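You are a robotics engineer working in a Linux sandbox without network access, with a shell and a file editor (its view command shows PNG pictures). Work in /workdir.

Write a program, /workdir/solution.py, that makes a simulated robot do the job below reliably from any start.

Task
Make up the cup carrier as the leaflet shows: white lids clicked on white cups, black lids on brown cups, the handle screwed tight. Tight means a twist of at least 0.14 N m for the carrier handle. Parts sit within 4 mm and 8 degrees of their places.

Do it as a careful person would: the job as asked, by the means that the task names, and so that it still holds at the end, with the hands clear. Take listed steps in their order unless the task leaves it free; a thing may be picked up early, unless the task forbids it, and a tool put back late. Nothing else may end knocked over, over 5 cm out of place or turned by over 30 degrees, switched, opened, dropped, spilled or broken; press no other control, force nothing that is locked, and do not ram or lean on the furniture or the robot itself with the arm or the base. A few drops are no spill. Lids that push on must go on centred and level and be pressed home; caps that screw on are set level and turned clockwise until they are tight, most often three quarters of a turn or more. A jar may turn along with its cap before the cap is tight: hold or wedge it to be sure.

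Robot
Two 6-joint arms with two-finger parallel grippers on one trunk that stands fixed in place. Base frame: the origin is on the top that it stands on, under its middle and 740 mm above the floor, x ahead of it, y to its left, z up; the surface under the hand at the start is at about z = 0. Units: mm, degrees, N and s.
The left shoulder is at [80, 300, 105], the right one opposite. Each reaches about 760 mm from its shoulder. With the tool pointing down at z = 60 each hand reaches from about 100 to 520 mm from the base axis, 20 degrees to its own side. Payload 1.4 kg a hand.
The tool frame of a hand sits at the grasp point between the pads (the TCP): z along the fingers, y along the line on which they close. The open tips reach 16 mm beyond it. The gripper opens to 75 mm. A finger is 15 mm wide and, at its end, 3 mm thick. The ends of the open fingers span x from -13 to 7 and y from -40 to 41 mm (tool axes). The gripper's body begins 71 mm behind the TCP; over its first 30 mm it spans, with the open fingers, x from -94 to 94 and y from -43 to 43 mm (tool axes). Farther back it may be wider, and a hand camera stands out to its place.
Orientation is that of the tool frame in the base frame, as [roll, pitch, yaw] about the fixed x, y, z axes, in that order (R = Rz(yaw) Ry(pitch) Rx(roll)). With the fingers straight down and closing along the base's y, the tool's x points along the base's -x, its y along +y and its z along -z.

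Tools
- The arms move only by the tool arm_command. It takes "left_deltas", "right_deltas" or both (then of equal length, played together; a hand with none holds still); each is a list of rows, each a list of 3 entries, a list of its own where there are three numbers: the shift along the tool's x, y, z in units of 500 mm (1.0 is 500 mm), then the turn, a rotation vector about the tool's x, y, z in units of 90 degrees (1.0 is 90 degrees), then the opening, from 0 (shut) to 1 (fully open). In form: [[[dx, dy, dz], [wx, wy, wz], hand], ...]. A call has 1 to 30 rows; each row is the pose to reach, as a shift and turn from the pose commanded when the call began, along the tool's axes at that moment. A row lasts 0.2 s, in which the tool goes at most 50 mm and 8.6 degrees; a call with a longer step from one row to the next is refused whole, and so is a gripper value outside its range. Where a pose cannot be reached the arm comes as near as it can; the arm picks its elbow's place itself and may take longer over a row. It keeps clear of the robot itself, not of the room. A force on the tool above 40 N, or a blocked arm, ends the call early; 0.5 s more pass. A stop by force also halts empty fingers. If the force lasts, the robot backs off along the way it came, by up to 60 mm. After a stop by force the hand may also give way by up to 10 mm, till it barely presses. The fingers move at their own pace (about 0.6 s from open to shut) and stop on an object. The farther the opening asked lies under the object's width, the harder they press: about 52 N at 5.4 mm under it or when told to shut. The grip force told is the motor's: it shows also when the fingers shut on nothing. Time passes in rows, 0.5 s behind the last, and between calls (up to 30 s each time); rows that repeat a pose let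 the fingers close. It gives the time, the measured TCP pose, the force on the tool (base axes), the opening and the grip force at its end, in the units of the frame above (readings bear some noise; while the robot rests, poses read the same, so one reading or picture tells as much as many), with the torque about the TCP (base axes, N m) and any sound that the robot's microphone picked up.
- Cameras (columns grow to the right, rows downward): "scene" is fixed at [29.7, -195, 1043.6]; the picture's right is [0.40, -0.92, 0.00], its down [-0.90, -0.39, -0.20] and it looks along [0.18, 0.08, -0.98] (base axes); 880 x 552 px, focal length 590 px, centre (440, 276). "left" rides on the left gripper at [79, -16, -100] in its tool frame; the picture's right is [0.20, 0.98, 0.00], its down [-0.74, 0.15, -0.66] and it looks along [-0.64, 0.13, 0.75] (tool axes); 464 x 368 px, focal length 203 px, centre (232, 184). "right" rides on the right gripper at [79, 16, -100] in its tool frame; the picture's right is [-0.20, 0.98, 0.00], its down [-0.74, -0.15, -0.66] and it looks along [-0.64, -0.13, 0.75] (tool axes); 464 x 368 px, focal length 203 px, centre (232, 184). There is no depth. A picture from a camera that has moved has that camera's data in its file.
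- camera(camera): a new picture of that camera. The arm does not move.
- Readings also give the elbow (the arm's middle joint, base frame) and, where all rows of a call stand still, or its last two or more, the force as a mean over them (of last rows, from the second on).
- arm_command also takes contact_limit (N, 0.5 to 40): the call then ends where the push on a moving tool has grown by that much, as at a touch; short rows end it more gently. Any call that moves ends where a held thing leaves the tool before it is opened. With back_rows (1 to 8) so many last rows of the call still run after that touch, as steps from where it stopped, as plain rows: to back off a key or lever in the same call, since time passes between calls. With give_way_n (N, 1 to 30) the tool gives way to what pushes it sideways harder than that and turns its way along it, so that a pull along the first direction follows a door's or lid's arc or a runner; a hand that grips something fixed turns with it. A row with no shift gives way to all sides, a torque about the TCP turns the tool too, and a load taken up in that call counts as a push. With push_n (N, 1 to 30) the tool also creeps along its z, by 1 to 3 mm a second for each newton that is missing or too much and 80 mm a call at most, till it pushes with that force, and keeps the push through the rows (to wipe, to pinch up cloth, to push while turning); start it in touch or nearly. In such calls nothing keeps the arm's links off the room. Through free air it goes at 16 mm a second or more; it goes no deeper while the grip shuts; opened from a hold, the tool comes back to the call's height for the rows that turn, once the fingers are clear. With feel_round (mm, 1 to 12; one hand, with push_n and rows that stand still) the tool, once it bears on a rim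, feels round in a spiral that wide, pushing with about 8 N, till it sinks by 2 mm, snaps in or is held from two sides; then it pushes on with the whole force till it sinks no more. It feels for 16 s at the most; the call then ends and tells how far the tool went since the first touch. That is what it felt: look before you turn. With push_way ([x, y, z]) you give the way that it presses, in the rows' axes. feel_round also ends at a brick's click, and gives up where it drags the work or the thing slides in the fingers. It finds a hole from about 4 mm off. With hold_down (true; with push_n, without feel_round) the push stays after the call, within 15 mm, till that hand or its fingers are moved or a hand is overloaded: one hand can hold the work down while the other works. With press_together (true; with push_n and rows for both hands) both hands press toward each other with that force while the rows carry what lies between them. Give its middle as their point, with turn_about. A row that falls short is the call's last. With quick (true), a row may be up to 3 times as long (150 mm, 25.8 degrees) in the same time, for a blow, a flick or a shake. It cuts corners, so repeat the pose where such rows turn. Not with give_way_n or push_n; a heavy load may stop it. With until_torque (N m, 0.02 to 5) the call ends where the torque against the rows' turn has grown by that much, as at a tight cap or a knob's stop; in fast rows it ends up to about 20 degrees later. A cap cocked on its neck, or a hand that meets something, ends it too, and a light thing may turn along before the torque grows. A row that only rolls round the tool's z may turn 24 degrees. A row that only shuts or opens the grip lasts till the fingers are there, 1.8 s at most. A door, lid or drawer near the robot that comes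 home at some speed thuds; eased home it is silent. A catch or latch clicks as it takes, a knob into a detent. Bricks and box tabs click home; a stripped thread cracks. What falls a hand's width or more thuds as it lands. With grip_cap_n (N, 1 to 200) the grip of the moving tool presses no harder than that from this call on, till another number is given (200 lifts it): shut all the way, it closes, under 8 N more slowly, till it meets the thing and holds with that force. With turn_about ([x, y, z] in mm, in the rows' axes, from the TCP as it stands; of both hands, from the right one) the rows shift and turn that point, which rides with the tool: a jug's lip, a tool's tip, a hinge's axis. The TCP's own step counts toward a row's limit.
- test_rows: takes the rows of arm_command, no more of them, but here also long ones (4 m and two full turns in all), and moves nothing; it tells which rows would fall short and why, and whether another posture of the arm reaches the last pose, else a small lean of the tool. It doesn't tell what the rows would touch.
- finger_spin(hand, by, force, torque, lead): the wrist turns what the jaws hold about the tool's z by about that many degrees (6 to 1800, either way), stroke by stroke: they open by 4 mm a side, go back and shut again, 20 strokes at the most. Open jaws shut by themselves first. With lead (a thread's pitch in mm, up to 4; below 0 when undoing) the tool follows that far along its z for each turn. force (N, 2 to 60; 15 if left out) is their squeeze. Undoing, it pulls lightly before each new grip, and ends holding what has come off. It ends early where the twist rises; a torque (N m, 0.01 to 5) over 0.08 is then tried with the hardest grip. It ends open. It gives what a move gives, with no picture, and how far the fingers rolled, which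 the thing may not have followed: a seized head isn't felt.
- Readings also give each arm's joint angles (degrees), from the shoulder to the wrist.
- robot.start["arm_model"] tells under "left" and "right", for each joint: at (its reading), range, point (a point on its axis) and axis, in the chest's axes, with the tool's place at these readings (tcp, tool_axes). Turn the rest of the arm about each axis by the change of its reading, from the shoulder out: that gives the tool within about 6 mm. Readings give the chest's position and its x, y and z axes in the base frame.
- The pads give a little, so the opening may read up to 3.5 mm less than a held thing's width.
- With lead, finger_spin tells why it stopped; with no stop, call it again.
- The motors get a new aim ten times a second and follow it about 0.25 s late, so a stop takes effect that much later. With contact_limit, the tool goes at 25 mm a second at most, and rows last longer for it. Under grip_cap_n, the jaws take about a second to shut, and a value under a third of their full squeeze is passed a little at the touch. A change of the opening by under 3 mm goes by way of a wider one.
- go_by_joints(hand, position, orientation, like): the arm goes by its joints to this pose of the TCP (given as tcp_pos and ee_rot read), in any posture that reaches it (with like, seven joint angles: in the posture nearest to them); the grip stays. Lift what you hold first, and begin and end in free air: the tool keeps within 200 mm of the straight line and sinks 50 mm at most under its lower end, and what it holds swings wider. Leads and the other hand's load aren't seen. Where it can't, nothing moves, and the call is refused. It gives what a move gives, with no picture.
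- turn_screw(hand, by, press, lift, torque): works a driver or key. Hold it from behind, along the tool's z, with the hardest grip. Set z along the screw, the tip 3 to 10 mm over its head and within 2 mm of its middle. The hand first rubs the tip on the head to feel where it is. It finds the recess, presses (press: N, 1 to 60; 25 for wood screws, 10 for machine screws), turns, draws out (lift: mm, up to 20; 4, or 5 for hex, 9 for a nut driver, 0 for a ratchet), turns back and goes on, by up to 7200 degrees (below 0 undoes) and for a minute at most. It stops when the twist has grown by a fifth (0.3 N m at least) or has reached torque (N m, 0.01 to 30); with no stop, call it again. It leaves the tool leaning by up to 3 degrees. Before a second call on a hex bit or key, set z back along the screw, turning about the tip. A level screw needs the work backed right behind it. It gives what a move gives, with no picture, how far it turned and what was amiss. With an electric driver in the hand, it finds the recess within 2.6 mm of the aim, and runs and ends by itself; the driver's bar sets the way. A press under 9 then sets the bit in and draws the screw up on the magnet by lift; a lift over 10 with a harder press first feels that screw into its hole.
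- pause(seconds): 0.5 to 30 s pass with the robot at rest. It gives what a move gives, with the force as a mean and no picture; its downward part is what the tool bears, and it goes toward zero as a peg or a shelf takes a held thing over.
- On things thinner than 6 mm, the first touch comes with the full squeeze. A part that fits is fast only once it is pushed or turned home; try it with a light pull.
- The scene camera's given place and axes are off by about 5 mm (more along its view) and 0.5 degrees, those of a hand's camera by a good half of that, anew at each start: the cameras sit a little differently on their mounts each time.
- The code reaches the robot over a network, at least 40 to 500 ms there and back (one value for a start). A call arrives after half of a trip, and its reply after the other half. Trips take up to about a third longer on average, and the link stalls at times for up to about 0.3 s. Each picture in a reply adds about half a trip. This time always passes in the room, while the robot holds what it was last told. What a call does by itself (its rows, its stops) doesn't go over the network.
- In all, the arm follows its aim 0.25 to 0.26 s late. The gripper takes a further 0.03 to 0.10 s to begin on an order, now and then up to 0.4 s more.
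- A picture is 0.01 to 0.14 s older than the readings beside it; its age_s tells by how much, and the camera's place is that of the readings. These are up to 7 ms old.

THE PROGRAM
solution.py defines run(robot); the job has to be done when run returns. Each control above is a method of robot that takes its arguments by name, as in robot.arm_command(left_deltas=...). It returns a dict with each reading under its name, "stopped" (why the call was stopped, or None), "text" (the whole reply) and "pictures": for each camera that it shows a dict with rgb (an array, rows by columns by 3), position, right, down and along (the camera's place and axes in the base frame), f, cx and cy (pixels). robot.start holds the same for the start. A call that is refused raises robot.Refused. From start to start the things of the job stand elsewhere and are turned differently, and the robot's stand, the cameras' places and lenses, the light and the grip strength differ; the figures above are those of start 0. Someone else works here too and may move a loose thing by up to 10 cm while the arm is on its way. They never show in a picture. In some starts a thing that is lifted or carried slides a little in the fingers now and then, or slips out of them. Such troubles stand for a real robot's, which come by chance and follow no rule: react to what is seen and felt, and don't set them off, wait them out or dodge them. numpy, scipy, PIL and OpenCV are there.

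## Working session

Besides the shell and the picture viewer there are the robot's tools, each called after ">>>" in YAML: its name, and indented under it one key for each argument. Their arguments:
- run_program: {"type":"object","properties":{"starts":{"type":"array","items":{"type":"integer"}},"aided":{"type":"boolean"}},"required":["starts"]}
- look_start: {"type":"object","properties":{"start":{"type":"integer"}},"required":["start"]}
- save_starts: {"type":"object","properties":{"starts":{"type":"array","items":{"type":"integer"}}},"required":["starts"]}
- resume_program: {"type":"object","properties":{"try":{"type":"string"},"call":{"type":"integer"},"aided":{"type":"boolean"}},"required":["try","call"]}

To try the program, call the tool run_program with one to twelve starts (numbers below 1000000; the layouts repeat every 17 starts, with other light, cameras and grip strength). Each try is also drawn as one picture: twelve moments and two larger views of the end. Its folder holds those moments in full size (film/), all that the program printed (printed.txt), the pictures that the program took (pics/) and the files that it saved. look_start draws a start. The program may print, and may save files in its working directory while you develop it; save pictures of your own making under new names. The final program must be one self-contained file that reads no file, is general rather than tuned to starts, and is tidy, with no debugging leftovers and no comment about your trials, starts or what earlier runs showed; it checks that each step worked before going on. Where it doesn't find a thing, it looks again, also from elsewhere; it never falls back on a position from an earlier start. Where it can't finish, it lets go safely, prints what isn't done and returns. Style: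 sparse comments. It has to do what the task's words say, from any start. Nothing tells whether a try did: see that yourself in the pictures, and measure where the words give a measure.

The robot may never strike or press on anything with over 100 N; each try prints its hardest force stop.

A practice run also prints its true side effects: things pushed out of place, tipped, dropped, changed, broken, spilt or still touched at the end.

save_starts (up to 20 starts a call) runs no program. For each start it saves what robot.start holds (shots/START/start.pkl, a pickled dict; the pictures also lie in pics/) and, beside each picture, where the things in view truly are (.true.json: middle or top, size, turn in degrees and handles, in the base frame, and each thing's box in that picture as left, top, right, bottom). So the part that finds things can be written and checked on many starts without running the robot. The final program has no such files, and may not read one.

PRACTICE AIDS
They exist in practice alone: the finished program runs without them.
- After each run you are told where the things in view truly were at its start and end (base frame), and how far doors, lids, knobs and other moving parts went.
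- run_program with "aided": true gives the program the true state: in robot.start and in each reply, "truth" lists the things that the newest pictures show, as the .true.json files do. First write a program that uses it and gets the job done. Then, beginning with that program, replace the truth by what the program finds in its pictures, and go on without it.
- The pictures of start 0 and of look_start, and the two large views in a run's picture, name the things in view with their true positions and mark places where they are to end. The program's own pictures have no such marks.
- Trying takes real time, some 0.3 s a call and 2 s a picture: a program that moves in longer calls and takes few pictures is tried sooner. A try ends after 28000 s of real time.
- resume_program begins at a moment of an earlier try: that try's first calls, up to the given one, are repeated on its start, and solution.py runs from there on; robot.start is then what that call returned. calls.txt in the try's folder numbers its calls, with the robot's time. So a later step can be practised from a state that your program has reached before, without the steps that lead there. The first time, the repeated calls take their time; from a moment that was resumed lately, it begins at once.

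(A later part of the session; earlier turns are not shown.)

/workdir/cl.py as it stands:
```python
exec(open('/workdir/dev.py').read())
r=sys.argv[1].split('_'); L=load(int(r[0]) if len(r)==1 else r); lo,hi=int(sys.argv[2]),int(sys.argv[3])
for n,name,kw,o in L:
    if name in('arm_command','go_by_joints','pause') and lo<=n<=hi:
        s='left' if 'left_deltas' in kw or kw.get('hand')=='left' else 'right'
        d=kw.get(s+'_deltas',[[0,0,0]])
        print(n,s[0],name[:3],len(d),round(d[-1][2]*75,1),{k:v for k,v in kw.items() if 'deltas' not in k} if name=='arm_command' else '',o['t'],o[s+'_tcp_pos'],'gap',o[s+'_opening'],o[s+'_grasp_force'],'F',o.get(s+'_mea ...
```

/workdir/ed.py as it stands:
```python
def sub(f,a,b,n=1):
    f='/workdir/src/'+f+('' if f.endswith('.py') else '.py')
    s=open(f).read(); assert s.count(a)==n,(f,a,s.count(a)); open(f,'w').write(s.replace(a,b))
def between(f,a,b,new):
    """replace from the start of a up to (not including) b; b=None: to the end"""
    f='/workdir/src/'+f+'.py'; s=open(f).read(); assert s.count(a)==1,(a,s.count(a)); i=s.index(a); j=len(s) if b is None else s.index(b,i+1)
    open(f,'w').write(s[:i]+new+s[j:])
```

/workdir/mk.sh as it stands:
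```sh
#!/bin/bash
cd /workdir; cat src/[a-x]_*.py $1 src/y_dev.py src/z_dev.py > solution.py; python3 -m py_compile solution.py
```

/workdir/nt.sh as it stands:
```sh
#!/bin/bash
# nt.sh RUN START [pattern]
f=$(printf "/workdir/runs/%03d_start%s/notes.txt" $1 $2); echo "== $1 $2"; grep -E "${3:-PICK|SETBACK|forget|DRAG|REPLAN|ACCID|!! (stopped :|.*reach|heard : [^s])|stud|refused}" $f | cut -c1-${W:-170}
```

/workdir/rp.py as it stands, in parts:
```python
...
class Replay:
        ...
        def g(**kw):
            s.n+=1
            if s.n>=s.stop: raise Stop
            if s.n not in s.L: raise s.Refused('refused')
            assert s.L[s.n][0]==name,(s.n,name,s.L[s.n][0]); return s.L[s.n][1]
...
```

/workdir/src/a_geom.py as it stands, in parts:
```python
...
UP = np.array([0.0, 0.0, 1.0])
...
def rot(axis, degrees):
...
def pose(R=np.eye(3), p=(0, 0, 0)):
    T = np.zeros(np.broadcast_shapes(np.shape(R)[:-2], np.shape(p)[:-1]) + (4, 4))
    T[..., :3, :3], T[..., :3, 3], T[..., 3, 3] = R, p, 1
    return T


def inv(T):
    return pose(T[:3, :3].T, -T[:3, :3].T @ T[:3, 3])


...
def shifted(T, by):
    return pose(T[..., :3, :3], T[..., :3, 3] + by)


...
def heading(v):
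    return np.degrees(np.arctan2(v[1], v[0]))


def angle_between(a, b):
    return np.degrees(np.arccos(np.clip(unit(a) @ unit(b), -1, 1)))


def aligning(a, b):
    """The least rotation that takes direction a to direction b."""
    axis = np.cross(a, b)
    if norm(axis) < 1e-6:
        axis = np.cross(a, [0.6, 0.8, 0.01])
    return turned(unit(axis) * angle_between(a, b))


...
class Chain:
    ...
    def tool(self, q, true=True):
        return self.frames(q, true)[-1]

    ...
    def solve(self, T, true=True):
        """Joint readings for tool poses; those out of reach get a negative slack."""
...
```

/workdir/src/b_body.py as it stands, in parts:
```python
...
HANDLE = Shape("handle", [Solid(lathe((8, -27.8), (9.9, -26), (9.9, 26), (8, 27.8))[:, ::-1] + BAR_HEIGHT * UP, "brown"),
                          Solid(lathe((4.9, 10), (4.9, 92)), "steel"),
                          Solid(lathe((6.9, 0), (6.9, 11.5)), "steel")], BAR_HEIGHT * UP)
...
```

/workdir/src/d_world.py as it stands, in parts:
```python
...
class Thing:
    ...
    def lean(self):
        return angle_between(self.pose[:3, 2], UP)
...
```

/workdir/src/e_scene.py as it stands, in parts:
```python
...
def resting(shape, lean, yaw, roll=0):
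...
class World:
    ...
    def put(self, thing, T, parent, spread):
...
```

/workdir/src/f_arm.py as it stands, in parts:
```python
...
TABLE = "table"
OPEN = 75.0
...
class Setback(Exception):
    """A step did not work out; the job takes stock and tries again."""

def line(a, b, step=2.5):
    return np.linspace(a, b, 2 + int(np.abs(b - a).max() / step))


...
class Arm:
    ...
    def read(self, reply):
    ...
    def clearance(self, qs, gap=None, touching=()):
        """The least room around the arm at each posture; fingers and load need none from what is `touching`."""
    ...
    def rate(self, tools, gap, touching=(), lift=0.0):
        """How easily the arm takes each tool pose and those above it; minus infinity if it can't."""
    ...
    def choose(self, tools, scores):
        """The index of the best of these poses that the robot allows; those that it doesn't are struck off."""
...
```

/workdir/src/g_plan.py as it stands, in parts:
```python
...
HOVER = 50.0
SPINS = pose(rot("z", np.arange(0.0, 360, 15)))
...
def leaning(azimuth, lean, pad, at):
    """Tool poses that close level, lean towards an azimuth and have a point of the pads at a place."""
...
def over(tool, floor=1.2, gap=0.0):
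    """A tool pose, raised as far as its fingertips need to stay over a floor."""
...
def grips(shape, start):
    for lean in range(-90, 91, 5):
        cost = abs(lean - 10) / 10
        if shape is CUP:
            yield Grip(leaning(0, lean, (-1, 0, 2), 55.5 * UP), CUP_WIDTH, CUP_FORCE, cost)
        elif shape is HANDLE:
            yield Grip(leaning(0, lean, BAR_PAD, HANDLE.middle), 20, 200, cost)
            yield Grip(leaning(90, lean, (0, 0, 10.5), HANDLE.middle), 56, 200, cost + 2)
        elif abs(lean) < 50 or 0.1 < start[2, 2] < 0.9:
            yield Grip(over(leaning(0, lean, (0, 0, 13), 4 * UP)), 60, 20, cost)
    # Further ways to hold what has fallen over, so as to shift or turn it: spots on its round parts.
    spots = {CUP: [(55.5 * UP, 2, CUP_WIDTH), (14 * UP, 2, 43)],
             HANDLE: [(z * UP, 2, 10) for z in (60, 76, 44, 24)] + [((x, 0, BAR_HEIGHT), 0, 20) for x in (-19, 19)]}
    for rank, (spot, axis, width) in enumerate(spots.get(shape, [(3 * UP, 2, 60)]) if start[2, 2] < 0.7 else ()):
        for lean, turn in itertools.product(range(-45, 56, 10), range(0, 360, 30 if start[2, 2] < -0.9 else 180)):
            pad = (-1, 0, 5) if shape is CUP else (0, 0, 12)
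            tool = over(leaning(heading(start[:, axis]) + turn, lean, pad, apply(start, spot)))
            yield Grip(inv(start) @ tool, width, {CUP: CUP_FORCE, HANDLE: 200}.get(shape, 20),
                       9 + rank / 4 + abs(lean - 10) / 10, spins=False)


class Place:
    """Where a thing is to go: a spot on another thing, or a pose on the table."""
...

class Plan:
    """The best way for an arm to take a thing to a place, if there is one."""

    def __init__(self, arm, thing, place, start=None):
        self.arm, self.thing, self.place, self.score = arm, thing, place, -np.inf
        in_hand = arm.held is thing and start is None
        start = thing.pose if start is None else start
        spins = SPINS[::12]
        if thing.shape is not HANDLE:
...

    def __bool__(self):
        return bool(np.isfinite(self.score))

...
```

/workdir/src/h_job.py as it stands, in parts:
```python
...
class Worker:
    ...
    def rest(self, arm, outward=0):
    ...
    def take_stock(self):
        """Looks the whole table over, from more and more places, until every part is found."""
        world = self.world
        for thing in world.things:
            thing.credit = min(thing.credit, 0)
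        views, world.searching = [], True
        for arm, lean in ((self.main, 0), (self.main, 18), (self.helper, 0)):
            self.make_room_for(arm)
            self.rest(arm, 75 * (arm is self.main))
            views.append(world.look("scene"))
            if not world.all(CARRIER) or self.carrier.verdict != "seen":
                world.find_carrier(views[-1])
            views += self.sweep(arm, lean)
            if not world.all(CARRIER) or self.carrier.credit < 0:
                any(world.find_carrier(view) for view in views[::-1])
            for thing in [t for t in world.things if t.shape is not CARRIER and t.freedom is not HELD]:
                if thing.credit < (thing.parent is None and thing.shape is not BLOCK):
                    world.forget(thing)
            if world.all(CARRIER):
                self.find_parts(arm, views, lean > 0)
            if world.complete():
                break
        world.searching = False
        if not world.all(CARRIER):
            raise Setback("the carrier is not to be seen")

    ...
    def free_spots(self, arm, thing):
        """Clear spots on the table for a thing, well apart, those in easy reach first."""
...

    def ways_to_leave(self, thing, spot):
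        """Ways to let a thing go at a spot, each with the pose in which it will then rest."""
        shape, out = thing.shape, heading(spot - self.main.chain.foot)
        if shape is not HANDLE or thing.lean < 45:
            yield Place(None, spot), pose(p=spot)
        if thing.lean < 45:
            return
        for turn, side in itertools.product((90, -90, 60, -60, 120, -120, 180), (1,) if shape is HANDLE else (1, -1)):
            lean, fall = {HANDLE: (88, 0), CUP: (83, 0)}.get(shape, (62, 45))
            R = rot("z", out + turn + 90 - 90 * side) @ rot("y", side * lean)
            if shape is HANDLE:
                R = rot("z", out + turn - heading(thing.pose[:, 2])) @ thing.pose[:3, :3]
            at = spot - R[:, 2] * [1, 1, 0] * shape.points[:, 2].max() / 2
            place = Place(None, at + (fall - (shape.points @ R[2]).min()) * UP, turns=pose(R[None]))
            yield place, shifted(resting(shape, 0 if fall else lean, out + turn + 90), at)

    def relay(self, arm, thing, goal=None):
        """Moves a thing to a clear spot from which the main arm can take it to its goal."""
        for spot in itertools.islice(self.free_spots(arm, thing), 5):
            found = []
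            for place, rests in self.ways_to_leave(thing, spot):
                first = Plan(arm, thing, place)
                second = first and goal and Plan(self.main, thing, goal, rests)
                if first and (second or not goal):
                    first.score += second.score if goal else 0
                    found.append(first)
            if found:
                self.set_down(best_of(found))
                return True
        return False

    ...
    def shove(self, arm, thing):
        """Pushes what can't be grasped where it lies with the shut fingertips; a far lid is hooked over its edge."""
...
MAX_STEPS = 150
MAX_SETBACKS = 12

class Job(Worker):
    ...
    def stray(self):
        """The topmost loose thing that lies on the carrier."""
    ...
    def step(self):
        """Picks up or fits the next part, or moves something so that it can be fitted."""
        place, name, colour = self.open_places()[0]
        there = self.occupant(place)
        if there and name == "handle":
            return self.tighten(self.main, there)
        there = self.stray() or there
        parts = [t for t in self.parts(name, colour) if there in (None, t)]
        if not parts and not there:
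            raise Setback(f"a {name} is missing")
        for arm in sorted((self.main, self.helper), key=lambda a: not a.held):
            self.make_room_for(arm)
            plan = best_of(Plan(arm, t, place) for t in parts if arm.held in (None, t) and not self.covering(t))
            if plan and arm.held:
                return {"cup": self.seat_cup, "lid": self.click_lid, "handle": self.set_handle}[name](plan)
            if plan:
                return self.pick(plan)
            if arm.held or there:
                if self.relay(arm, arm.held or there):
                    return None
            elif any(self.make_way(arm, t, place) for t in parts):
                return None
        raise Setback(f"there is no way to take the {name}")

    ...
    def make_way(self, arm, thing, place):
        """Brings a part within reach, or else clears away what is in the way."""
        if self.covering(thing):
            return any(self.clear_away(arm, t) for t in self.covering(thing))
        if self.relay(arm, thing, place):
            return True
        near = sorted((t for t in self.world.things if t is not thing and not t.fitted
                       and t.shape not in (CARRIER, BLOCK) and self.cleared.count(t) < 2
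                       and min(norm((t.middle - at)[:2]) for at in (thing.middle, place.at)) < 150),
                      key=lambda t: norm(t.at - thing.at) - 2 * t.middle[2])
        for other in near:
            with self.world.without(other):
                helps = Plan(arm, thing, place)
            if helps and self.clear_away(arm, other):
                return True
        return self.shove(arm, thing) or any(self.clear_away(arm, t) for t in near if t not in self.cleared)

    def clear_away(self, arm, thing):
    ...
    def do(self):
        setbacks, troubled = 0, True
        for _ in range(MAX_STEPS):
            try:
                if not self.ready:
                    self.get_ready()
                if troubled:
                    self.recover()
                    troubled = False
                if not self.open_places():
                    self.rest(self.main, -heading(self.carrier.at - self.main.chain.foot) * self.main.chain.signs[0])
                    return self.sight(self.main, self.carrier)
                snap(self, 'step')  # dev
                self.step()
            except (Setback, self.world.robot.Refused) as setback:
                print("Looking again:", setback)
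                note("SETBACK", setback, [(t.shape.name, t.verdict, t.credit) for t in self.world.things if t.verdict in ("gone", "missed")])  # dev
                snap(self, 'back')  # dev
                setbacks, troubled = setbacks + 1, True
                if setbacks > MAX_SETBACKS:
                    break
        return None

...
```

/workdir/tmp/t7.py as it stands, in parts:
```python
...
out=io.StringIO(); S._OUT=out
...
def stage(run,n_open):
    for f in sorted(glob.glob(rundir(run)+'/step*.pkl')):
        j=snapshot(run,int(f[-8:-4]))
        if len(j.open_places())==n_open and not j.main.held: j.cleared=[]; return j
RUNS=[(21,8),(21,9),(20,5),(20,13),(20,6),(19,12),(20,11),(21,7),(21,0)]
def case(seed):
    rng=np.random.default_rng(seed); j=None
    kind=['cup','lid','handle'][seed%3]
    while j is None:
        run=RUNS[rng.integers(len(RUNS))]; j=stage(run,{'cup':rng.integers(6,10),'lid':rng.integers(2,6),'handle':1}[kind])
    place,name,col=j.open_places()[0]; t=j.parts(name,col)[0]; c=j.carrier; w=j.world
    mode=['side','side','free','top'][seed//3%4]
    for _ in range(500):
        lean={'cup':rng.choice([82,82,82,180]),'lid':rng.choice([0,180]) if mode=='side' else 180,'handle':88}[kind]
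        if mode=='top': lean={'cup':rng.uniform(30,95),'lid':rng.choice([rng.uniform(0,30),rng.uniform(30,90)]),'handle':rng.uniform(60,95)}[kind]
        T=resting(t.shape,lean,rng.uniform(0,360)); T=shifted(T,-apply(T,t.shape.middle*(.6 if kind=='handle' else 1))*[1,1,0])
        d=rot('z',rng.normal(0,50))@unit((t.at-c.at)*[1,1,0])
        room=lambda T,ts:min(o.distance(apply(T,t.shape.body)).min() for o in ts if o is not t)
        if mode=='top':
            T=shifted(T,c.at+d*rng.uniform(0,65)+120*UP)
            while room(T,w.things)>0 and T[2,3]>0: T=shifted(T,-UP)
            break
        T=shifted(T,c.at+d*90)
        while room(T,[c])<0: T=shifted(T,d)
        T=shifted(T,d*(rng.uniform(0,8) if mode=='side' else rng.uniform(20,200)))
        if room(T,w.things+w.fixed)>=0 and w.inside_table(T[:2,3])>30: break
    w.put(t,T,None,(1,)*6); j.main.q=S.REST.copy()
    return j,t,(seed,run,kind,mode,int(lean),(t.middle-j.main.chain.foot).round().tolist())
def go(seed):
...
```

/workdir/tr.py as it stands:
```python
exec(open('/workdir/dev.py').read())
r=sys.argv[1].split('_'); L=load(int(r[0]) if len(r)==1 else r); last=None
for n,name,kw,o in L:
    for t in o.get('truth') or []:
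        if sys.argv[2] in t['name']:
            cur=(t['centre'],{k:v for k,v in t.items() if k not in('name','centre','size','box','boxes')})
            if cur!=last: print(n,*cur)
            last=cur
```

```bash
cd /workdir; python3 - <<'E'
from ed import *
between('g_plan','''class Plan:''','''    def __bool__''','''def takes(arm, thing, start=None):
    """Each grip that an arm can get on a thing, the cheapest first, with its holds and how easy each is."""
    if arm.held is thing and start is None:
        yield arm.hold, inv(thing.state)[None], np.zeros(1)
        return
    start = thing.pose if start is None else start
    spins = SPINS[::12]
    if thing.shape is not HANDLE:
        spins = pose(rot("z", heading(start[2]))) @ (SPINS if start[2, 2] > 0.9 else spins)
    for grip in sorted(grips(thing.shape, start), key=lambda g: g.cost):
        holds = spins @ grip.tool if grip.spins else grip.tool[None]
        ease = arm.rate(start @ holds, grip.opening, (thing, TABLE), HOVER)
        if np.isfinite(ease.max()):
            yield grip, holds, ease


class Plan:
    """The best way for an arm to take a thing to a place, if there is one."""

    def __init__(self, arm, thing, place, start=None, options=None):
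        self.arm, self.thing, self.place, self.score = arm, thing, place, -np.inf
        goals = shifted(place.turns, place.at)
        for grip, holds, take in options or takes(arm, thing, start):
            if -grip.cost - 4 < self.score:
                break
            if take.max() - grip.cost <= self.score:
                continue
            gives = goals @ pose(rot("z", (thing.shape is not HANDLE) * (90 - heading(holds[0, :, 1])))) @ holds[0]
            give = arm.rate(gives, min(grip.width + 14, OPEN), (thing, TABLE, place.base), place.lift)
            if thing.shape is HANDLE and place.base:
                give = np.minimum(give, np.roll(give, 2))
            if take.max() + give.max() - grip.cost <= self.score:
                continue
            i = take.argmax() if arm.held is thing or start is not None else arm.choose(thing.pose @ holds, take)
            j = arm.choose(gives, give)
            if take[i] + give[j] - grip.cost > self.score:
                self.score, self.grip = take[i] + give[j] - grip.cost, grip
                self.hold, self.goal, self.facing = holds[i], goals[j], gives[j]

''')
sub('h_job','''        for spot in itertools.islice(self.free_spots(arm, thing), 5):
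''','''        options = list(takes(arm, thing))
        for spot in itertools.islice(self.free_spots(arm, thing), 5 if options else 0):
''')
sub('h_job','first = Plan(arm, thing, place)','first = Plan(arm, thing, place, options=options)')
E
./mk.sh; sed -i "s/{'cup':rng.integers(6,10),'lid':rng.integers(2,6),'handle':1}/{'cup':rng.choice([6,8]),'lid':rng.choice([2,4]),'handle':1}/; s/,(21,7),(21,0)\]/,(21,7),(21,0),(19,23)]/; s/and not j.main.held: j/and not j.main.held and j.world.complete(): j/" tmp/t7.py
export OMP_NUM_THREADS=1 OPENBLAS_NUM_THREADS=1; timeout 570 sh -c 'seq 0 47 | xargs -P2 -n3 python3 tmp/t7.py' | sort -n
```

```text
0 (21, 0) cup side 82 [338.0, 134.0, 25.0] ok r:c54 t0
1 (20, 6) lid side 0 [341.0, 27.0, 7.0] ok r:l60 t0
2 (20, 5) handle side 88 [282.0, 142.0, 11.0] ok r:h10 t2
3 (21, 0) cup side 82 [158.0, 280.0, 25.0] ok r:c54 t0
4 (19, 12) lid side 0 [385.0, 50.0, 7.0] ok r:l60 t0
5 (20, 11) handle side 88 [442.0, 58.0, 11.0] ok r:h10 r:h56 t12
6 (20, 6) cup free 82 [340.0, 250.0, 25.0] ok r:c54 r:c54 t4
7 (19, 23) lid free 180 [244.0, -177.0, 10.0] FAIL there is no way to take the lid r:l60 t31
8 (19, 23) handle free 88 [260.0, -224.0, 11.0] ok r:h56 t2
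9 (20, 6) cup top 69 [239.0, 35.0, 64.0] FAIL there is no way to take the cup t1
10 (20, 5) lid top 4 [284.0, 8.0, 72.0] ok r:l60 t0
11 (21, 9) handle top 62 [303.0, 111.0, 127.0] ok r:h20 t1
12 (20, 11) cup side 180 [204.0, 178.0, 25.0] ok r:c43 r:c54 t6
13 (21, 0) lid side 0 [281.0, 26.0, 8.0] ok r:l60 t0
14 (21, 9) handle side 88 [285.0, 23.0, 11.0] ok r:h10 t1
15 (19, 23) cup side 180 [120.0, 82.0, 25.0] ok r:c43 r:c54 t7
16 (19, 12) lid side 180 [397.0, 215.0, 10.0] FAIL there is no way to take the lid D r:h20 r:l60 D D t17
17 (21, 9) handle side 88 [419.0, 48.0, 11.0] ok r:h20 r:h56 t11
18 (21, 0) cup free 82 [-5.0, 218.0, 25.0] ok r:c43 r:c54 t7
19 (19, 12) lid free 180 [464.0, 24.0, 10.0] FAIL there is no way to take the lid t9
20 (20, 6) handle free 88 [334.0, -116.0, 11.0] ok r:h56 t2
21 (20, 13) cup top 76 [251.0, 85.0, 61.0] ok r:c54 r:c54 t4
22 (21, 9) lid top 81 [265.0, 100.0, 101.0] ok r:l60 t0
23 (21, 8) handle top 67 [358.0, 104.0, 112.0] ok r:h56 t1
24 (20, 13) cup side 82 [244.0, 172.0, 25.0] ok r:c54 t0
25 (19, 12) lid side 0 [384.0, 55.0, 7.0] ok r:l60 t0
26 (20, 5) handle side 88 [316.0, -58.0, 11.0] ok r:h10 t0
27 (21, 8) cup side 82 [307.0, -2.0, 25.0] ok r:c43 r:c54 t4
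28 (20, 11) lid side 0 [370.0, 21.0, 7.0] ok r:h10 r:l60 t11
29 (19, 23) handle side 88 [318.0, -81.0, 11.0] ok r:h56 t1
30 (21, 9) cup free 82 [24.0, 222.0, 25.0] ok r:c54 t0
31 (19, 12) lid free 180 [455.0, -67.0, 10.0] FAIL there is no way to take the lid D r:h20 t30
32 (19, 12) handle free 88 [14.0, 206.0, 11.0] ok r:h20 t1
33 (21, 0) cup top 89 [181.0, 117.0, 81.0] ok r:c54 t0
34 (21, 8) lid top 19 [303.0, 67.0, 69.0] ok r:l60 t0
35 (21, 9) handle top 75 [248.0, 47.0, 106.0] ok r:h56 t0
36 (20, 13) cup side 82 [131.0, 75.0, 25.0] ok D r:c43 r:c54 t4
37 (21, 9) lid side 0 [203.0, 240.0, 7.0] ok r:l60 t0
38 (20, 5) handle side 88 [366.0, 67.0, 11.0] ok r:h10 t1
39 (19, 23) cup side 82 [267.0, 129.0, 25.0] ok r:c54 r:c54 t5
40 (19, 12) lid side 0 [372.0, 41.0, 7.0] ok r:l60 t0
41 (20, 11) handle side 88 [124.0, -32.0, 11.0] ok r:h20 r:h56 t12
42 (21, 8) cup free 82 [320.0, -35.0, 25.0] ok r:c54 t0
45 (19, 23) cup top 79 [226.0, 57.0, 82.0] ok r:c54 t0
```

```bash
cd /workdir; cat > tmp/t8.py <<'E'
__name__='x'
exec(open('/workdir/tmp/t7.py').read())
np.set_printoptions(precision=1,suppress=True,linewidth=200)
j,t,info=case(7); a=j.main; print(a.chain.low,a.chain.high)
_sd=Worker.set_down
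def sd(s,p): print('set_down',p.place.at,p.score,a.chain.solve(p.facing),angle_between(p.facing[:3,2],-UP)); _sd(s,p)
Worker.set_down=sd
j.step(); print(out.getvalue(),t.at,t.lean,a.held,a.pose[:3,3],a.q)
print(len(list(takes(a,t))))
for seed in (19,31,9):
    j,t,info=case(seed); a=j.main; o=list(takes(a,t)); print(seed,[(g.width,round(angle_between((t.pose@h[e.argmax()])[:3,2],-UP))) for g,h,e in o][::2], j.stray(), [s-a.chain.foot for s in itertools.islice(j.free_spots(a,t),8)])
E
python3 tmp/t8.py
```

```text
[-148.  -88.   26.  -88.  -88. -118.] [173. 118. 175.  88.  88. 118.]
set_down [ 440. -440.    0.] -13.00341061139832 [-21.5  32.9  85.7  53.3   6.8  35. ] 9.999999999999975
[0] PICK right lid black [ 440.3 -410.7   -0.3] 0.07 w 60 lean 9.97 -13.0
[0]   closed 0 0.0
[0]   in hand [ 0.  0. -0.] [-0. -0.  0.] 60
 [ 304.1 -476.8   17.1] 180.0 None [ 439.6 -436.2   52.1] [-21.4  31.3  80.1  60.4   6.8  35. ]
51
19 [(60, 5), (60, 5), (60, 5), (60, 15), (60, 15), (60, 5), (60, 25), (60, 25), (60, 15), (60, 35), (60, 35), (60, 45), (60, 45)] None [array([ 320., -160.,    0.]), array([ 280., -220.,    0.]), array([180., 300.,   0.]), array([420.,   0.,   0.]), array([ 240., -160.,    0.]), array([100., 340.,   0.]), array([ 360., -220.,    0.]), array([500.,  40.,   0.])]
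31 [(60, 5), (60, 5), (60, 15), (60, 15), (60, 25), (60, 15), (60, 35), (60, 45), (60, 35)] None [array([ 320., -160.,    0.]), array([ 280., -220.,    0.]), array([ 360., -220.,    0.]), array([ 240., -160.,    0.]), array([420.,   0.,   0.]), array([180., 300.,   0.]), array([ 320., -280.,    0.]), array([100., 340.,   0.])]
9 [] <cur.Thing object at 0x7f74830acff0> [array([ 280., -200.,    0.]), array([260., 200.,   0.]), array([300., 260.,   0.]), array([ 340., -240.,    0.]), array([ 220., -160.,    0.]), array([ 80., 200.,   0.]), array([180., 420.,   0.]), array([280., 340.,   0.])]
```

```bash
cd /workdir; cat > tmp/t8.py <<'E'
__name__='x'
exec(open('/workdir/tmp/t7.py').read())
np.set_printoptions(precision=0,suppress=True,linewidth=200)
j,t,info=case(19); a=j.main; w=j.world; w.things=[t]; w.fixed=w.fixed[:3]
for r in (200,280,360,440,520):
    at=a.chain.foot+[r,0,0]; w.put(t,shifted(resting(t.shape,180,0),at),None,(1,)*6)
    print(r,[l for l in range(-60,65,5) if np.isfinite(a.rate(np.array([over(leaning(z,l,(0,0,12),at+14*UP)) for z in range(0,360,15)]),75,(t,TABLE),30).max())])
w.things=[]
rng=np.random.default_rng(0); q=rng.uniform(a.chain.low+4,a.chain.high-4,(1500000,6)); q[:,0]=0
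T=a.chain.tool(q,False); k=(T[:,2,3]<130)&(T[:,2,3]>25)&(T[:,0,3]>200); q,T=q[k],T[k]
for al in (-40,-25,0,25,35,45):
    ax=leaning(0,al,(0,0,0),0*UP)[:3,:3].T@-UP; lean=np.degrees(np.arccos((T[:,:3,:3]@ax)[:,2]))
    for h in (50,70,100,130):
        k=np.flatnonzero(T[:,2,3]<h); k=k[np.argsort(lean[k])][:12000]
        for c in np.array_split(k,40):
            ok=a.clearance(q[c],75)>6
            if ok.any(): b=c[ok.argmax()]; print(al,h,round(lean[b]),q[b],T[b,:3,3]-a.chain.foot,'beta',round(angle_between(T[b,:3,2],-UP)),'ytilt',round(90-angle_between(T[b,:3,1],UP))); break
E
python3 tmp/t8.py
```

```text
200 [-40, -35, -30, -25, -20, -15, -10, -5, 0, 5, 10, 15, 20, 25, 30, 35, 40, 45, 50]
280 [-40, -35, -30, -25, -20, -15, -10, -5, 0, 5, 10, 15, 20, 25, 30, 35, 40, 45, 50]
360 [-40, -35, -30, -25, -20, -15, -10, -5, 0, 5, 10, 15, 20, 25, 30, 35, 40, 45, 50]
440 [-40, -35, -30, -25, -20, -15, -10, -5, 0, 5, 10, 15, 20, 25, 30, 35, 40, 45, 50]
520 [-40, -35, -30, -25, -20, -15, -10, -5, 20, 25, 30, 35, 40, 45, 50]
-40 50 76 [  0.  25. 114.  35. -74. -40.] [319. 153.  49.] beta 74 ytilt 42
-40 70 68 [  0.  -1. 149.  42. -82. -59.] [151. 160.  68.] beta 83 ytilt 41
-40 100 54 [  0.   8. 158. -73. -80.  21.] [261. 166.  98.] beta 89 ytilt 24
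-40 130 38 [  0.  64.  77. -76.  30.  20.] [680. -70. 129.] beta 112 ytilt 30
-25 50 85 [  0.  20. 156. -76.  16.  59.] [424.  -8.  49.] beta 81 ytilt 55
-25 70 74 [  0.  55.  99. -70. -52.  68.] [544. 157.  69.] beta 94 ytilt 62
-25 100 62 [  0.  76.  52. -53. -25.  59.] [713. 106.  98.] beta 104 ytilt 50
-25 130 48 [  0.  64.  77. -76.  30.  20.] [680. -70. 129.] beta 112 ytilt 30
0 50 99 [  0.  20. 156. -76.  16.  59.] [424.  -8.  49.] beta 81 ytilt 55
0 70 86 [  0.  55.  99. -70. -52.  68.] [544. 157.  69.] beta 94 ytilt 62
0 100 75 [  0.  56.  98. -81.  26.  49.] [637. -42.  96.] beta 105 ytilt 53
0 130 66 [  0.  69.  68. -72.  -5.  46.] [705.  45. 128.] beta 114 ytilt 39
25 50 106 [  0.  23. 119.  66. -42.  53.] [217. 137.  49.] beta 49 ytilt -1
25 70 92 [  0.  64.  73. -38. -79. -97.] [616. 155.  70.] beta 88 ytilt -88
25 100 73 [  0.  23. 135.  40. -82.  75.] [244. 171.  96.] beta 82 ytilt -2
25 130 70 [  0.  81.  42. -48.  43. 105.] [733. -82. 128.] beta 100 ytilt 63
35 50 96 [  0.  23. 119.  66. -42.  53.] [217. 137.  49.] beta 49 ytilt -1
35 70 83 [  0.  33. 106.  47. -62.  86.] [356. 167.  68.] beta 62 ytilt -2
35 100 63 [  0.  23. 135.  40. -82.  75.] [244. 171.  96.] beta 82 ytilt -2
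35 130 60 [  0.  38. 103.  75. -84.  61.] [334. 169. 127.] beta 85 ytilt -7
45 50 86 [  0.  23. 119.  66. -42.  53.] [217. 137.  49.] beta 49 ytilt -1
45 70 73 [  0.  33. 106.  47. -62.  86.] [356. 167.  68.] beta 62 ytilt -2
45 100 53 [  0.  23. 135.  40. -82.  75.] [244. 171.  96.] beta 82 ytilt -2
45 130 50 [  0.  38. 103.  75. -84.  61.] [334. 169. 127.] beta 85 ytilt -7
```

```bash
cd /workdir; python3 - <<'E'
from ed import *
between('h_job','''    def ways_to_leave''','''    def relay''','''    def ways_to_leave(self, thing, spot):
        """Ways to let a thing go at a spot, each with the pose in which it will then rest."""
        shape, out = thing.shape, heading(spot - self.main.chain.foot)
        if shape is not HANDLE or thing.lean < 45:
            yield Place(None, spot), pose(p=spot)
        if thing.lean < 45:
            return
        if shape.name == "lid":
            # The wrist can turn an upturned lid only part of the way over; it tips the rest as it is let go.
            for lean, side in itertools.product((56, 66), (1, -1)):
                yield Place(None, spot + (146 - lean) * UP, 10, SPINS @ pose(rot("y", side * lean))), pose(p=spot)
            T = resting(shape, 180, 0)
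            yield Place(None, spot + T[:3, 3], turns=SPINS @ pose(T[:3, :3])), shifted(T, spot)
            return
        for turn, side in itertools.product((90, -90, 60, -60, 120, -120, 180), (1,) if shape is HANDLE else (1, -1)):
            R = rot("z", out + turn + 90 - 90 * side) @ rot("y", side * 83)
            if shape is HANDLE:
                lying = resting(shape, 88, heading(thing.pose[:, 2]) + 90)[:3, 2]
                R = rot("z", out + turn - heading(lying)) @ aligning(thing.pose[:3, 2], lying) @ thing.pose[:3, :3]
            at = spot - R[:, 2] * [1, 1, 0] * shape.points[:, 2].max() / 2
            place = Place(None, at - (shape.points @ R[2]).min() * UP, turns=pose(R[None]))
            yield place, shifted(resting(shape, angle_between(R[:, 2], UP), out + turn + 90), at)

''')
sub('h_job','''        return self.shove(arm, thing) or any(self.clear_away(arm, t) for t in near if t not in self.cleared)
''','''        if thing.lean > 10 and thing not in self.cleared and self.clear_away(arm, thing):
            return True
        return self.shove(arm, thing) or any(self.clear_away(arm, t) for t in near if t not in self.cleared)
''')
sub('g_plan','range(-45, 56, 10), range','range(-40, 51, 10), range')
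E
./mk.sh; export OMP_NUM_THREADS=1 OPENBLAS_NUM_THREADS=1; timeout 570 sh -c 'echo 7 16 19 31 43 55 67 5 6 12 15 17 18 21 27 36 39 41 44 46 47 57 69 81 58 70 | xargs -P2 -n2 python3 tmp/t7.py' | sort -n
```

```text
5 (20, 11) handle side 88 [442.0, 58.0, 11.0] ok r:h10 r:h56 t13
6 (20, 6) cup free 82 [340.0, 250.0, 25.0] ok r:c54 r:c54 t5
7 (19, 23) lid free 180 [244.0, -177.0, 10.0] ok r:l60 r:l60 t5
12 (20, 11) cup side 180 [204.0, 178.0, 25.0] FAIL there is no way to take the cup D D r:l60 r:h10 t182
15 (19, 23) cup side 180 [120.0, 82.0, 25.0] FAIL there is no way to take the cup D D r:c54 r:c54 r:l60 t219
16 (19, 12) lid side 180 [397.0, 215.0, 10.0] ok r:l60 r:l60 r:l60 t19
17 (21, 9) handle side 88 [419.0, 48.0, 11.0] ok r:h20 r:h56 t14
18 (21, 0) cup free 82 [-5.0, 218.0, 25.0] ok r:c43 r:c54 t6
19 (19, 12) lid free 180 [464.0, 24.0, 10.0] ok r:l60 r:l60 t5
21 (20, 13) cup top 76 [251.0, 85.0, 61.0] ok r:c43 r:c54 t4
27 (21, 8) cup side 82 [307.0, -2.0, 25.0] ok r:c43 r:c54 t4
31 (19, 12) lid free 180 [455.0, -67.0, 10.0] ok r:l60 r:l60 t6
36 (20, 13) cup side 82 [131.0, 75.0, 25.0] ok D r:c43 r:c54 t6
39 (19, 23) cup side 82 [267.0, 129.0, 25.0] ok r:c54 r:c54 t7
41 (20, 11) handle side 88 [124.0, -32.0, 11.0] ok r:h20 r:h56 t15
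43 (19, 12) lid free 180 [457.0, -46.0, 10.0] ok r:l60 r:l60 t6
44 (20, 11) handle free 88 [447.0, 77.0, 11.0] ok r:h10 r:h56 t16
46 (19, 12) lid top 86 [359.0, 140.0, 105.0] ok r:l60 t0
47 (21, 8) handle top 67 [269.0, 95.0, 120.0] ok r:h56 t1
55 (19, 23) lid free 180 [424.0, 153.0, 10.0] ok r:l60 r:l60 t3
57 (21, 8) cup top 84 [289.0, 109.0, 88.0] ok r:c54 t0
58 (19, 12) lid top 80 [329.0, 84.0, 93.0] ok r:l60 r:l60 t2
67 (21, 9) lid free 180 [199.0, 318.0, 10.0] ok r:l60 r:l60 t5
69 (21, 8) cup top 86 [267.0, 97.0, 82.0] ok r:c54 r:c54 t2
70 (20, 11) lid top 74 [282.0, 79.0, 91.0] ok r:l60 t0
81 (21, 8) cup top 89 [295.0, 130.0, 83.0] ok r:c54 t0
```

```bash
cd /workdir; python3 - <<'E'
from ed import *
sub('g_plan','range(-40, 51, 10), range','range(-45, 56, 10), range')
sub('f_arm','''def line(a, b''','''class Stuck(Setback):
    """There seems to be no way on."""


def line(a, b''')
sub('h_job','raise Setback(f"there is no way to take','raise Stuck(f"there is no way to take')
sub('h_job','raise Setback(f"a {name} is missing','raise Stuck(f"a {name} is missing')
sub('h_job','raise Setback("the carrier is not to be seen','raise Stuck("the carrier is not to be seen')
sub('h_job','setbacks, troubled = setbacks + 1, True','setbacks, troubled = setbacks + (4 if isinstance(setback, Stuck) else 1), True')
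sub('h_job','MAX_SETBACKS = 12','MAX_SETBACKS = 18')
E
./mk.sh; export OMP_NUM_THREADS=1 OPENBLAS_NUM_THREADS=1; timeout 570 sh -c 'echo 7 16 19 31 12 15 | xargs -P2 -n1 python3 tmp/t7.py' | sort -n; python3 cl.py 21_1 84 88; sed -n 85,89p runs/021_start1/calls.txt | cut -c1-100
```

```text
7 (19, 23) lid free 180 [244.0, -177.0, 10.0] ok r:l60 r:l60 t6
12 (20, 11) cup side 180 [204.0, 178.0, 25.0] ok r:c43 r:c54 t8
15 (19, 23) cup side 180 [120.0, 82.0, 25.0] ok r:c43 r:c54 t8
16 (19, 12) lid side 180 [397.0, 215.0, 10.0] ok D r:h20 r:l60 D r:l60 r:l60 t33
19 (19, 12) lid free 180 [464.0, 24.0, 10.0] ok r:l60 r:l60 t5
31 (19, 12) lid free 180 [455.0, -67.0, 10.0] ok r:l60 r:l60 t5
85 r arm 13 0.0 {} 168.1 [309.0, -143.5, 139.1] gap 48.3 4.6 F [1.1, 0.52, 0.43] -0.01  
86 r arm 2 75.0 {'grip_cap_n': 200} 169.3 [309.3, -144.2, 139.3] gap 74.8 0.1 F [0.28, 0.13, 0.51] -0.02  
87 r arm 2 0.0 {'grip_cap_n': 3} 174.8 [309.0, -144.0, 138.9] gap 0.0 0.0 F [0.66, 0.48, 0.58] -0.01  
88 r arm 2 75.0 {'grip_cap_n': 10} 176.4 [309.1, -144.2, 138.8] gap 74.9 0.0 F [0.55, 0.29, 0.48] -0.03  
85 168.1 s arm_command
86 169.3 s arm_command
87 174.8 s arm_command
88 176.4 s arm_command
89 178.7 s arm_command
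```

>>> resume_program:
  try: "021_start1"
  call: 86
  aided: true

```text
start 1: the program ran to its end; ended at 1138 s after 552 calls; force stops 0; side effects: none; picture: runs/022_start1/film.png
truly, at the start (base frame, mm): cup carrier middle [320.0, -214.0, 24.0], turned -44.0 degrees; tasting cup middle [208.0, -118.0, 29.0], turned 101.0 degrees; tasting cup middle [132.0, 70.0, 29.0], turned -86.0 degrees; tasting cup middle [292.0, -34.0, 29.0], turned -131.0 degrees; tasting cup middle [206.0, 16.0, 29.0], turned 20.0 degrees; sip lid middle [491.0, -235.0, 9.0], turned 138.0 degrees; sip lid middle [260.0, -377.0, 9.0], turned -177.0 degrees; sip lid middle [477.0, -427.0, 9.0], turned 94.0 degrees; sip lid middle [643.0, -290.0, 9.0], turned -108.0 degrees; carrier handle middle [579.0, -452.0, 55.0], turned 54.0 degrees; peg block middle [556.0, -504.0, 13.0], turned -66.0 degrees; leaflet middle [464.0, 41.0, 133.0], turned -45.0 degrees
truly, at the end (base frame, mm): cup carrier middle [329.0, -206.0, 24.0], turned -53.0 degrees; tasting cup middle [271.0, -197.0, 35.0], turned 11.0 degrees; tasting cup middle [338.0, -147.0, 35.0], turned 153.0 degrees; tasting cup middle [388.0, -214.0, 35.0], turned 79.0 degrees; tasting cup middle [321.0, -263.0, 35.0], turned -35.0 degrees; sip lid middle [388.0, -214.0, 67.0], turned 165.0 degrees; sip lid middle [338.0, -147.0, 67.0], turned -142.0 degrees; sip lid middle [271.0, -197.0, 67.0], turned 107.0 degrees; sip lid middle [321.0, -263.0, 67.0], turned -112.0 degrees; carrier handle middle [329.0, -206.0, 94.0], turned 110.0 degrees; leaflet middle [464.0, 41.0, 133.0], turned -45.0 degrees; peg block middle [556.0, -504.0, 13.0], turned -66.0 degrees
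Looking again: a handle is not where it was
The carrier is made up.
cpu 56
```

```bash
cd /workdir; W=190 ./nt.sh 22 1 "PICK|SETBACK|REPLAN|stud|stroke|fitted"; python3 tr.py 22_1 "cup carrier" | cut -c1-60 | tr '\n' ' '
```

```text
== 22 1
[39]   fitted [-1.4 -0.3 -0. ] 0.15
[39] PICK right cup white [ 317.3 -129.7   40.5] 65.75 w 54.0 lean 30.75 -32.14
[96]   fitted [0.5 0.1 0.5] 0.09
[102] PICK right cup tan [126.1  72.2  -0.1] 0.05 w 54.0 lean 20.01 -8.44
[134]   fitted [-0.   1.  -0.5] 0.51
[136] PICK right cup tan [199.8  19.4  -0.1] 0.03 w 54.0 lean 20.02 -7.13
[170]   fitted [-0.5  0.4 -0.8] 0.46
[176] PICK right lid white [ 476.2 -420.7   -0.2] 0.22 w 60 lean 25.21 -7.64
[205] PICK right lid white [ 488.3 -227.5    0. ] 0.15 w 60 lean 15.15 -8.36
[236] PICK right lid black [ 257.9 -372.6   -0.2] 0.04 w 60 lean 9.99 -8.16
[273] PICK right lid black [ 640.1 -281.7   -0. ] 0.07 w 60 lean 34.93 -10.06
[310] PICK right handle brown [ 578.3 -443.8   -0.1] 0.06 w 56 lean 40.06 -9.97
[339]   on stud [-0.   0.3 -0.4] 0.05 [ 0.8 -0.7  1.1]
[348]   stroke 86.67 -0.06 [ 10 -10  60  30  40  30  20] [0.1 0.1 1.7] [ 0.5  2.9 39.8]
[355] SETBACK a handle is not where it was [('handle', 'missed', 1)]
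[399]   stroke 180.0 -0.02 [70 60 50 50 40 20 40 20] [0.2 1.2 8.9] [-0.6  2.4 40.8]
[422]   stroke 173.33 0.0 [30 60 70 70 80 60 40 30] [-1.1  0.8  7.4] [-0.7  1.7 40.6]
[450]   stroke 180.0 0.0 [40 80 40 40 40 20 70 30] [0.2 1.1 9.2] [ 0.9  2.7 39.7]
[475]   stroke 180.0 0.0 [70 50 60 50 70 80 40 40] [ 0.7  1.4 10. ] [-1.6  2.8 38.7]
[500]   stroke 180.0 0.02 [30 70 50 10 60 40 40 60] [-0.1  1.7 10.8] [-0.3  1.7 38.6]
[545]   stroke 116 0.31 [ 30 170 210 220 210 230 280 390] [-1.1  0.5 10.6] [-0.1  1.  38.1]
0 [320.0, -214.0, 24.0] {'yaw': -44.0, 'tilt': 0, 'foot_top_ 70 [320.0, -213.0, 24.0] {'yaw': -44.0, 'tilt': 0, 'foot_top 338 [319.0, -213.0, 24.0] {'yaw': -44.0, 'tilt': 0, 'foot_to 343 [320.0, -212.0, 24.0] {'yaw': -45.0, 'tilt': 0, 'foot_to 344 [320.0, -211.0, 24.0] {'yaw': -46.0, 'tilt': 0, 'foot_to 345 [321.0, -211.0, 24.0] {'yaw': -46.0, 'tilt': 0, 'foot_to 346 [322.0, -211.0, 24.0] {'yaw': -46.0, 'tilt': 0, 'foot_to 383 [322.0, -210.0, 24.0] {'yaw': -47.0, 'tilt': 0, 'foot_to 388 [323.0, -210.0, 24.0] {'yaw': -47.0, 'tilt': 0, 'foot_to 390 [323.0, -209.0, 24.0] {'yaw': -47.0, 'tilt': 0, 'foot_to 392 [323.0, -210.0, 24.0] {'yaw': -47.0, 'tilt': 0, 'foot_to 424 [324.0, -210.0, 24.0] {'yaw': -47.0, 'tilt': 0, 'foot_to 439 [324.0, -209.0, 24.0] {'yaw': -48.0, 'tilt': 0, 'foot_to 440 [325.0, -208.0, 24.0] {'yaw': -48.0, 'tilt': 0, 'foot_to 442 [326.0, -207.0, 24.0] {'yaw': -48.0, 'tilt': 0, 'foot_to 448 [326.0, -207.0, 24.0] {'yaw': -49.0, 'tilt': 0, 'foot_to 459 [325.0, -208.0, 24.0] {'yaw': -49.0, 'tilt': 0, 'foot_to 464 [325.0, -207.0, 24.0] {'yaw': -49.0, 'tilt': 0, 'foot_to 465 [326.0, -206.0, 24.0] {'yaw': -49.0, 'tilt': 0, 'foot_to 468 [326.0, -206.0, 24.0] {'yaw': -50.0, 'tilt': 0, 'foot_to 492 [327.0, -205.0, 24.0] {'yaw': -50.0, 'tilt': 0, 'foot_to 513 [328.0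, -205.0, 24.0] {'yaw': -50.0, 'tilt': 0, 'foot_to 515 [328.0, -205.0, 24.0] {'yaw': -51.0, 'tilt': 0, 'foot_to 517 [329.0, -205.0, 24.0] {'yaw': -51.0, 'tilt': 0, 'foot_to 542 [329.0, -205.0, 24.0] {'yaw': -53.0, 'tilt': 0, 'foot_to 546 [329.0, -206.0, 24.0] {'yaw': -53.0, 'tilt': 0, 'foot_to 
```

>>> resume_program:
  try: "021_start0"
  call: 264
  aided: true

```text
start 0: the program ran to its end; ended at 2941 s after 1273 calls; force stops 0; side effects: none; picture: runs/023_start0/film.png
truly, at the start (base frame, mm): cup carrier middle [268.0, -162.0, 24.0], turned 64.0 degrees; tasting cup middle [112.0, -67.0, 29.0], turned -27.0 degrees; tasting cup middle [50.0, 89.0, 29.0], turned 94.0 degrees; tasting cup middle [428.0, -91.0, 29.0], turned 165.0 degrees; tasting cup middle [348.0, -16.0, 29.0], turned -47.0 degrees; sip lid middle [484.0, -459.0, 9.0], turned 70.0 degrees; sip lid middle [428.0, -264.0, 9.0], turned -9.0 degrees; sip lid middle [292.0, -407.0, 9.0], turned -21.0 degrees; sip lid middle [602.0, -269.0, 9.0], turned 57.0 degrees; carrier handle middle [497.0, -168.0, 55.0], turned 6.0 degrees; peg block middle [583.0, -392.0, 13.0], turned -45.0 degrees; leaflet middle [522.0, 77.0, 133.0], turned -47.0 degrees
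truly, at the end (base frame, mm): cup carrier middle [272.0, -158.0, 24.0], turned 58.0 degrees; tasting cup middle [260.0, -101.0, 35.0], turned 28.0 degrees; tasting cup middle [284.0, -215.0, 35.0], turned -164.0 degrees; tasting cup middle [328.0, -144.0, 35.0], turned -100.0 degrees; sip lid middle [260.0, -101.0, 67.0], turned 104.0 degrees; sip lid middle [328.0, -144.0, 67.0], turned 35.0 degrees; sip lid middle [284.0, -215.0, 67.0], turned 17.0 degrees; sip lid middle [216.0, -170.0, 67.0], turned 73.0 degrees; carrier handle middle [272.0, -158.0, 94.0], turned 40.0 degrees; leaflet middle [522.0, 77.0, 133.0], turned -47.0 degrees; peg block middle [583.0, -392.0, 13.0], turned -45.0 degrees
Looking again: there is no way to take the cup
Looking again: a lid is not where it was
Looking again: a lid is not where it was
Looking again: the fingers missed the lid
Looking again: a lid is not where it was
The carrier is made up.
cpu 214
```

>>> resume_program:
  try: "021_start2"
  call: 136
  aided: true

```text
start 2: the program ran to its end; ended at 1453 s after 778 calls; force stops 0; side effects: none; picture: runs/024_start2/film.png
truly, at the start (base frame, mm): cup carrier middle [251.0, -155.0, 24.0], turned -116.0 degrees; tasting cup middle [81.0, -80.0, 29.0], turned -150.0 degrees; tasting cup middle [353.0, 46.0, 29.0], turned 31.0 degrees; tasting cup middle [50.0, 104.0, 29.0], turned 134.0 degrees; tasting cup middle [144.0, -23.0, 29.0], turned -28.0 degrees; sip lid middle [519.0, -158.0, 9.0], turned 4.0 degrees; sip lid middle [287.0, -347.0, 9.0], turned -49.0 degrees; sip lid middle [450.0, -444.0, 9.0], turned -123.0 degrees; sip lid middle [669.0, -137.0, 9.0], turned 114.0 degrees; carrier handle middle [477.0, -205.0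, 55.0], turned -116.0 degrees; peg block middle [583.0, -392.0, 13.0], turned -45.0 degrees; leaflet middle [513.0, 111.0, 133.0], turned -42.0 degrees
truly, at the end (base frame, mm): cup carrier middle [249.0, -156.0, 24.0], turned -118.0 degrees; tasting cup middle [232.0, -101.0, 35.0], turned 135.0 degrees; tasting cup middle [305.0, -138.0, 35.0], turned -12.0 degrees; tasting cup middle [267.0, -210.0, 35.0], turned 120.0 degrees; sip lid middle [267.0, -210.0, 67.0], turned 167.0 degrees; sip lid middle [305.0, -138.0, 67.0], turned 0.0 degrees; sip lid middle [232.0, -101.0, 67.0], turned -85.0 degrees; sip lid middle [194.0, -172.0, 67.0], turned 94.0 degrees; carrier handle middle [249.0, -156.0, 94.0], turned -116.0 degrees; leaflet middle [513.0, 111.0, 133.0], turned -42.0 degrees; peg block middle [583.0, -392.0, 13.0], turned -45.0 degrees
Looking again: the right arm cannot reach that far
Looking again: the right arm stopped: out of reach
Looking again: the right arm stopped: out of reach
The carrier is made up.
cpu 80
```

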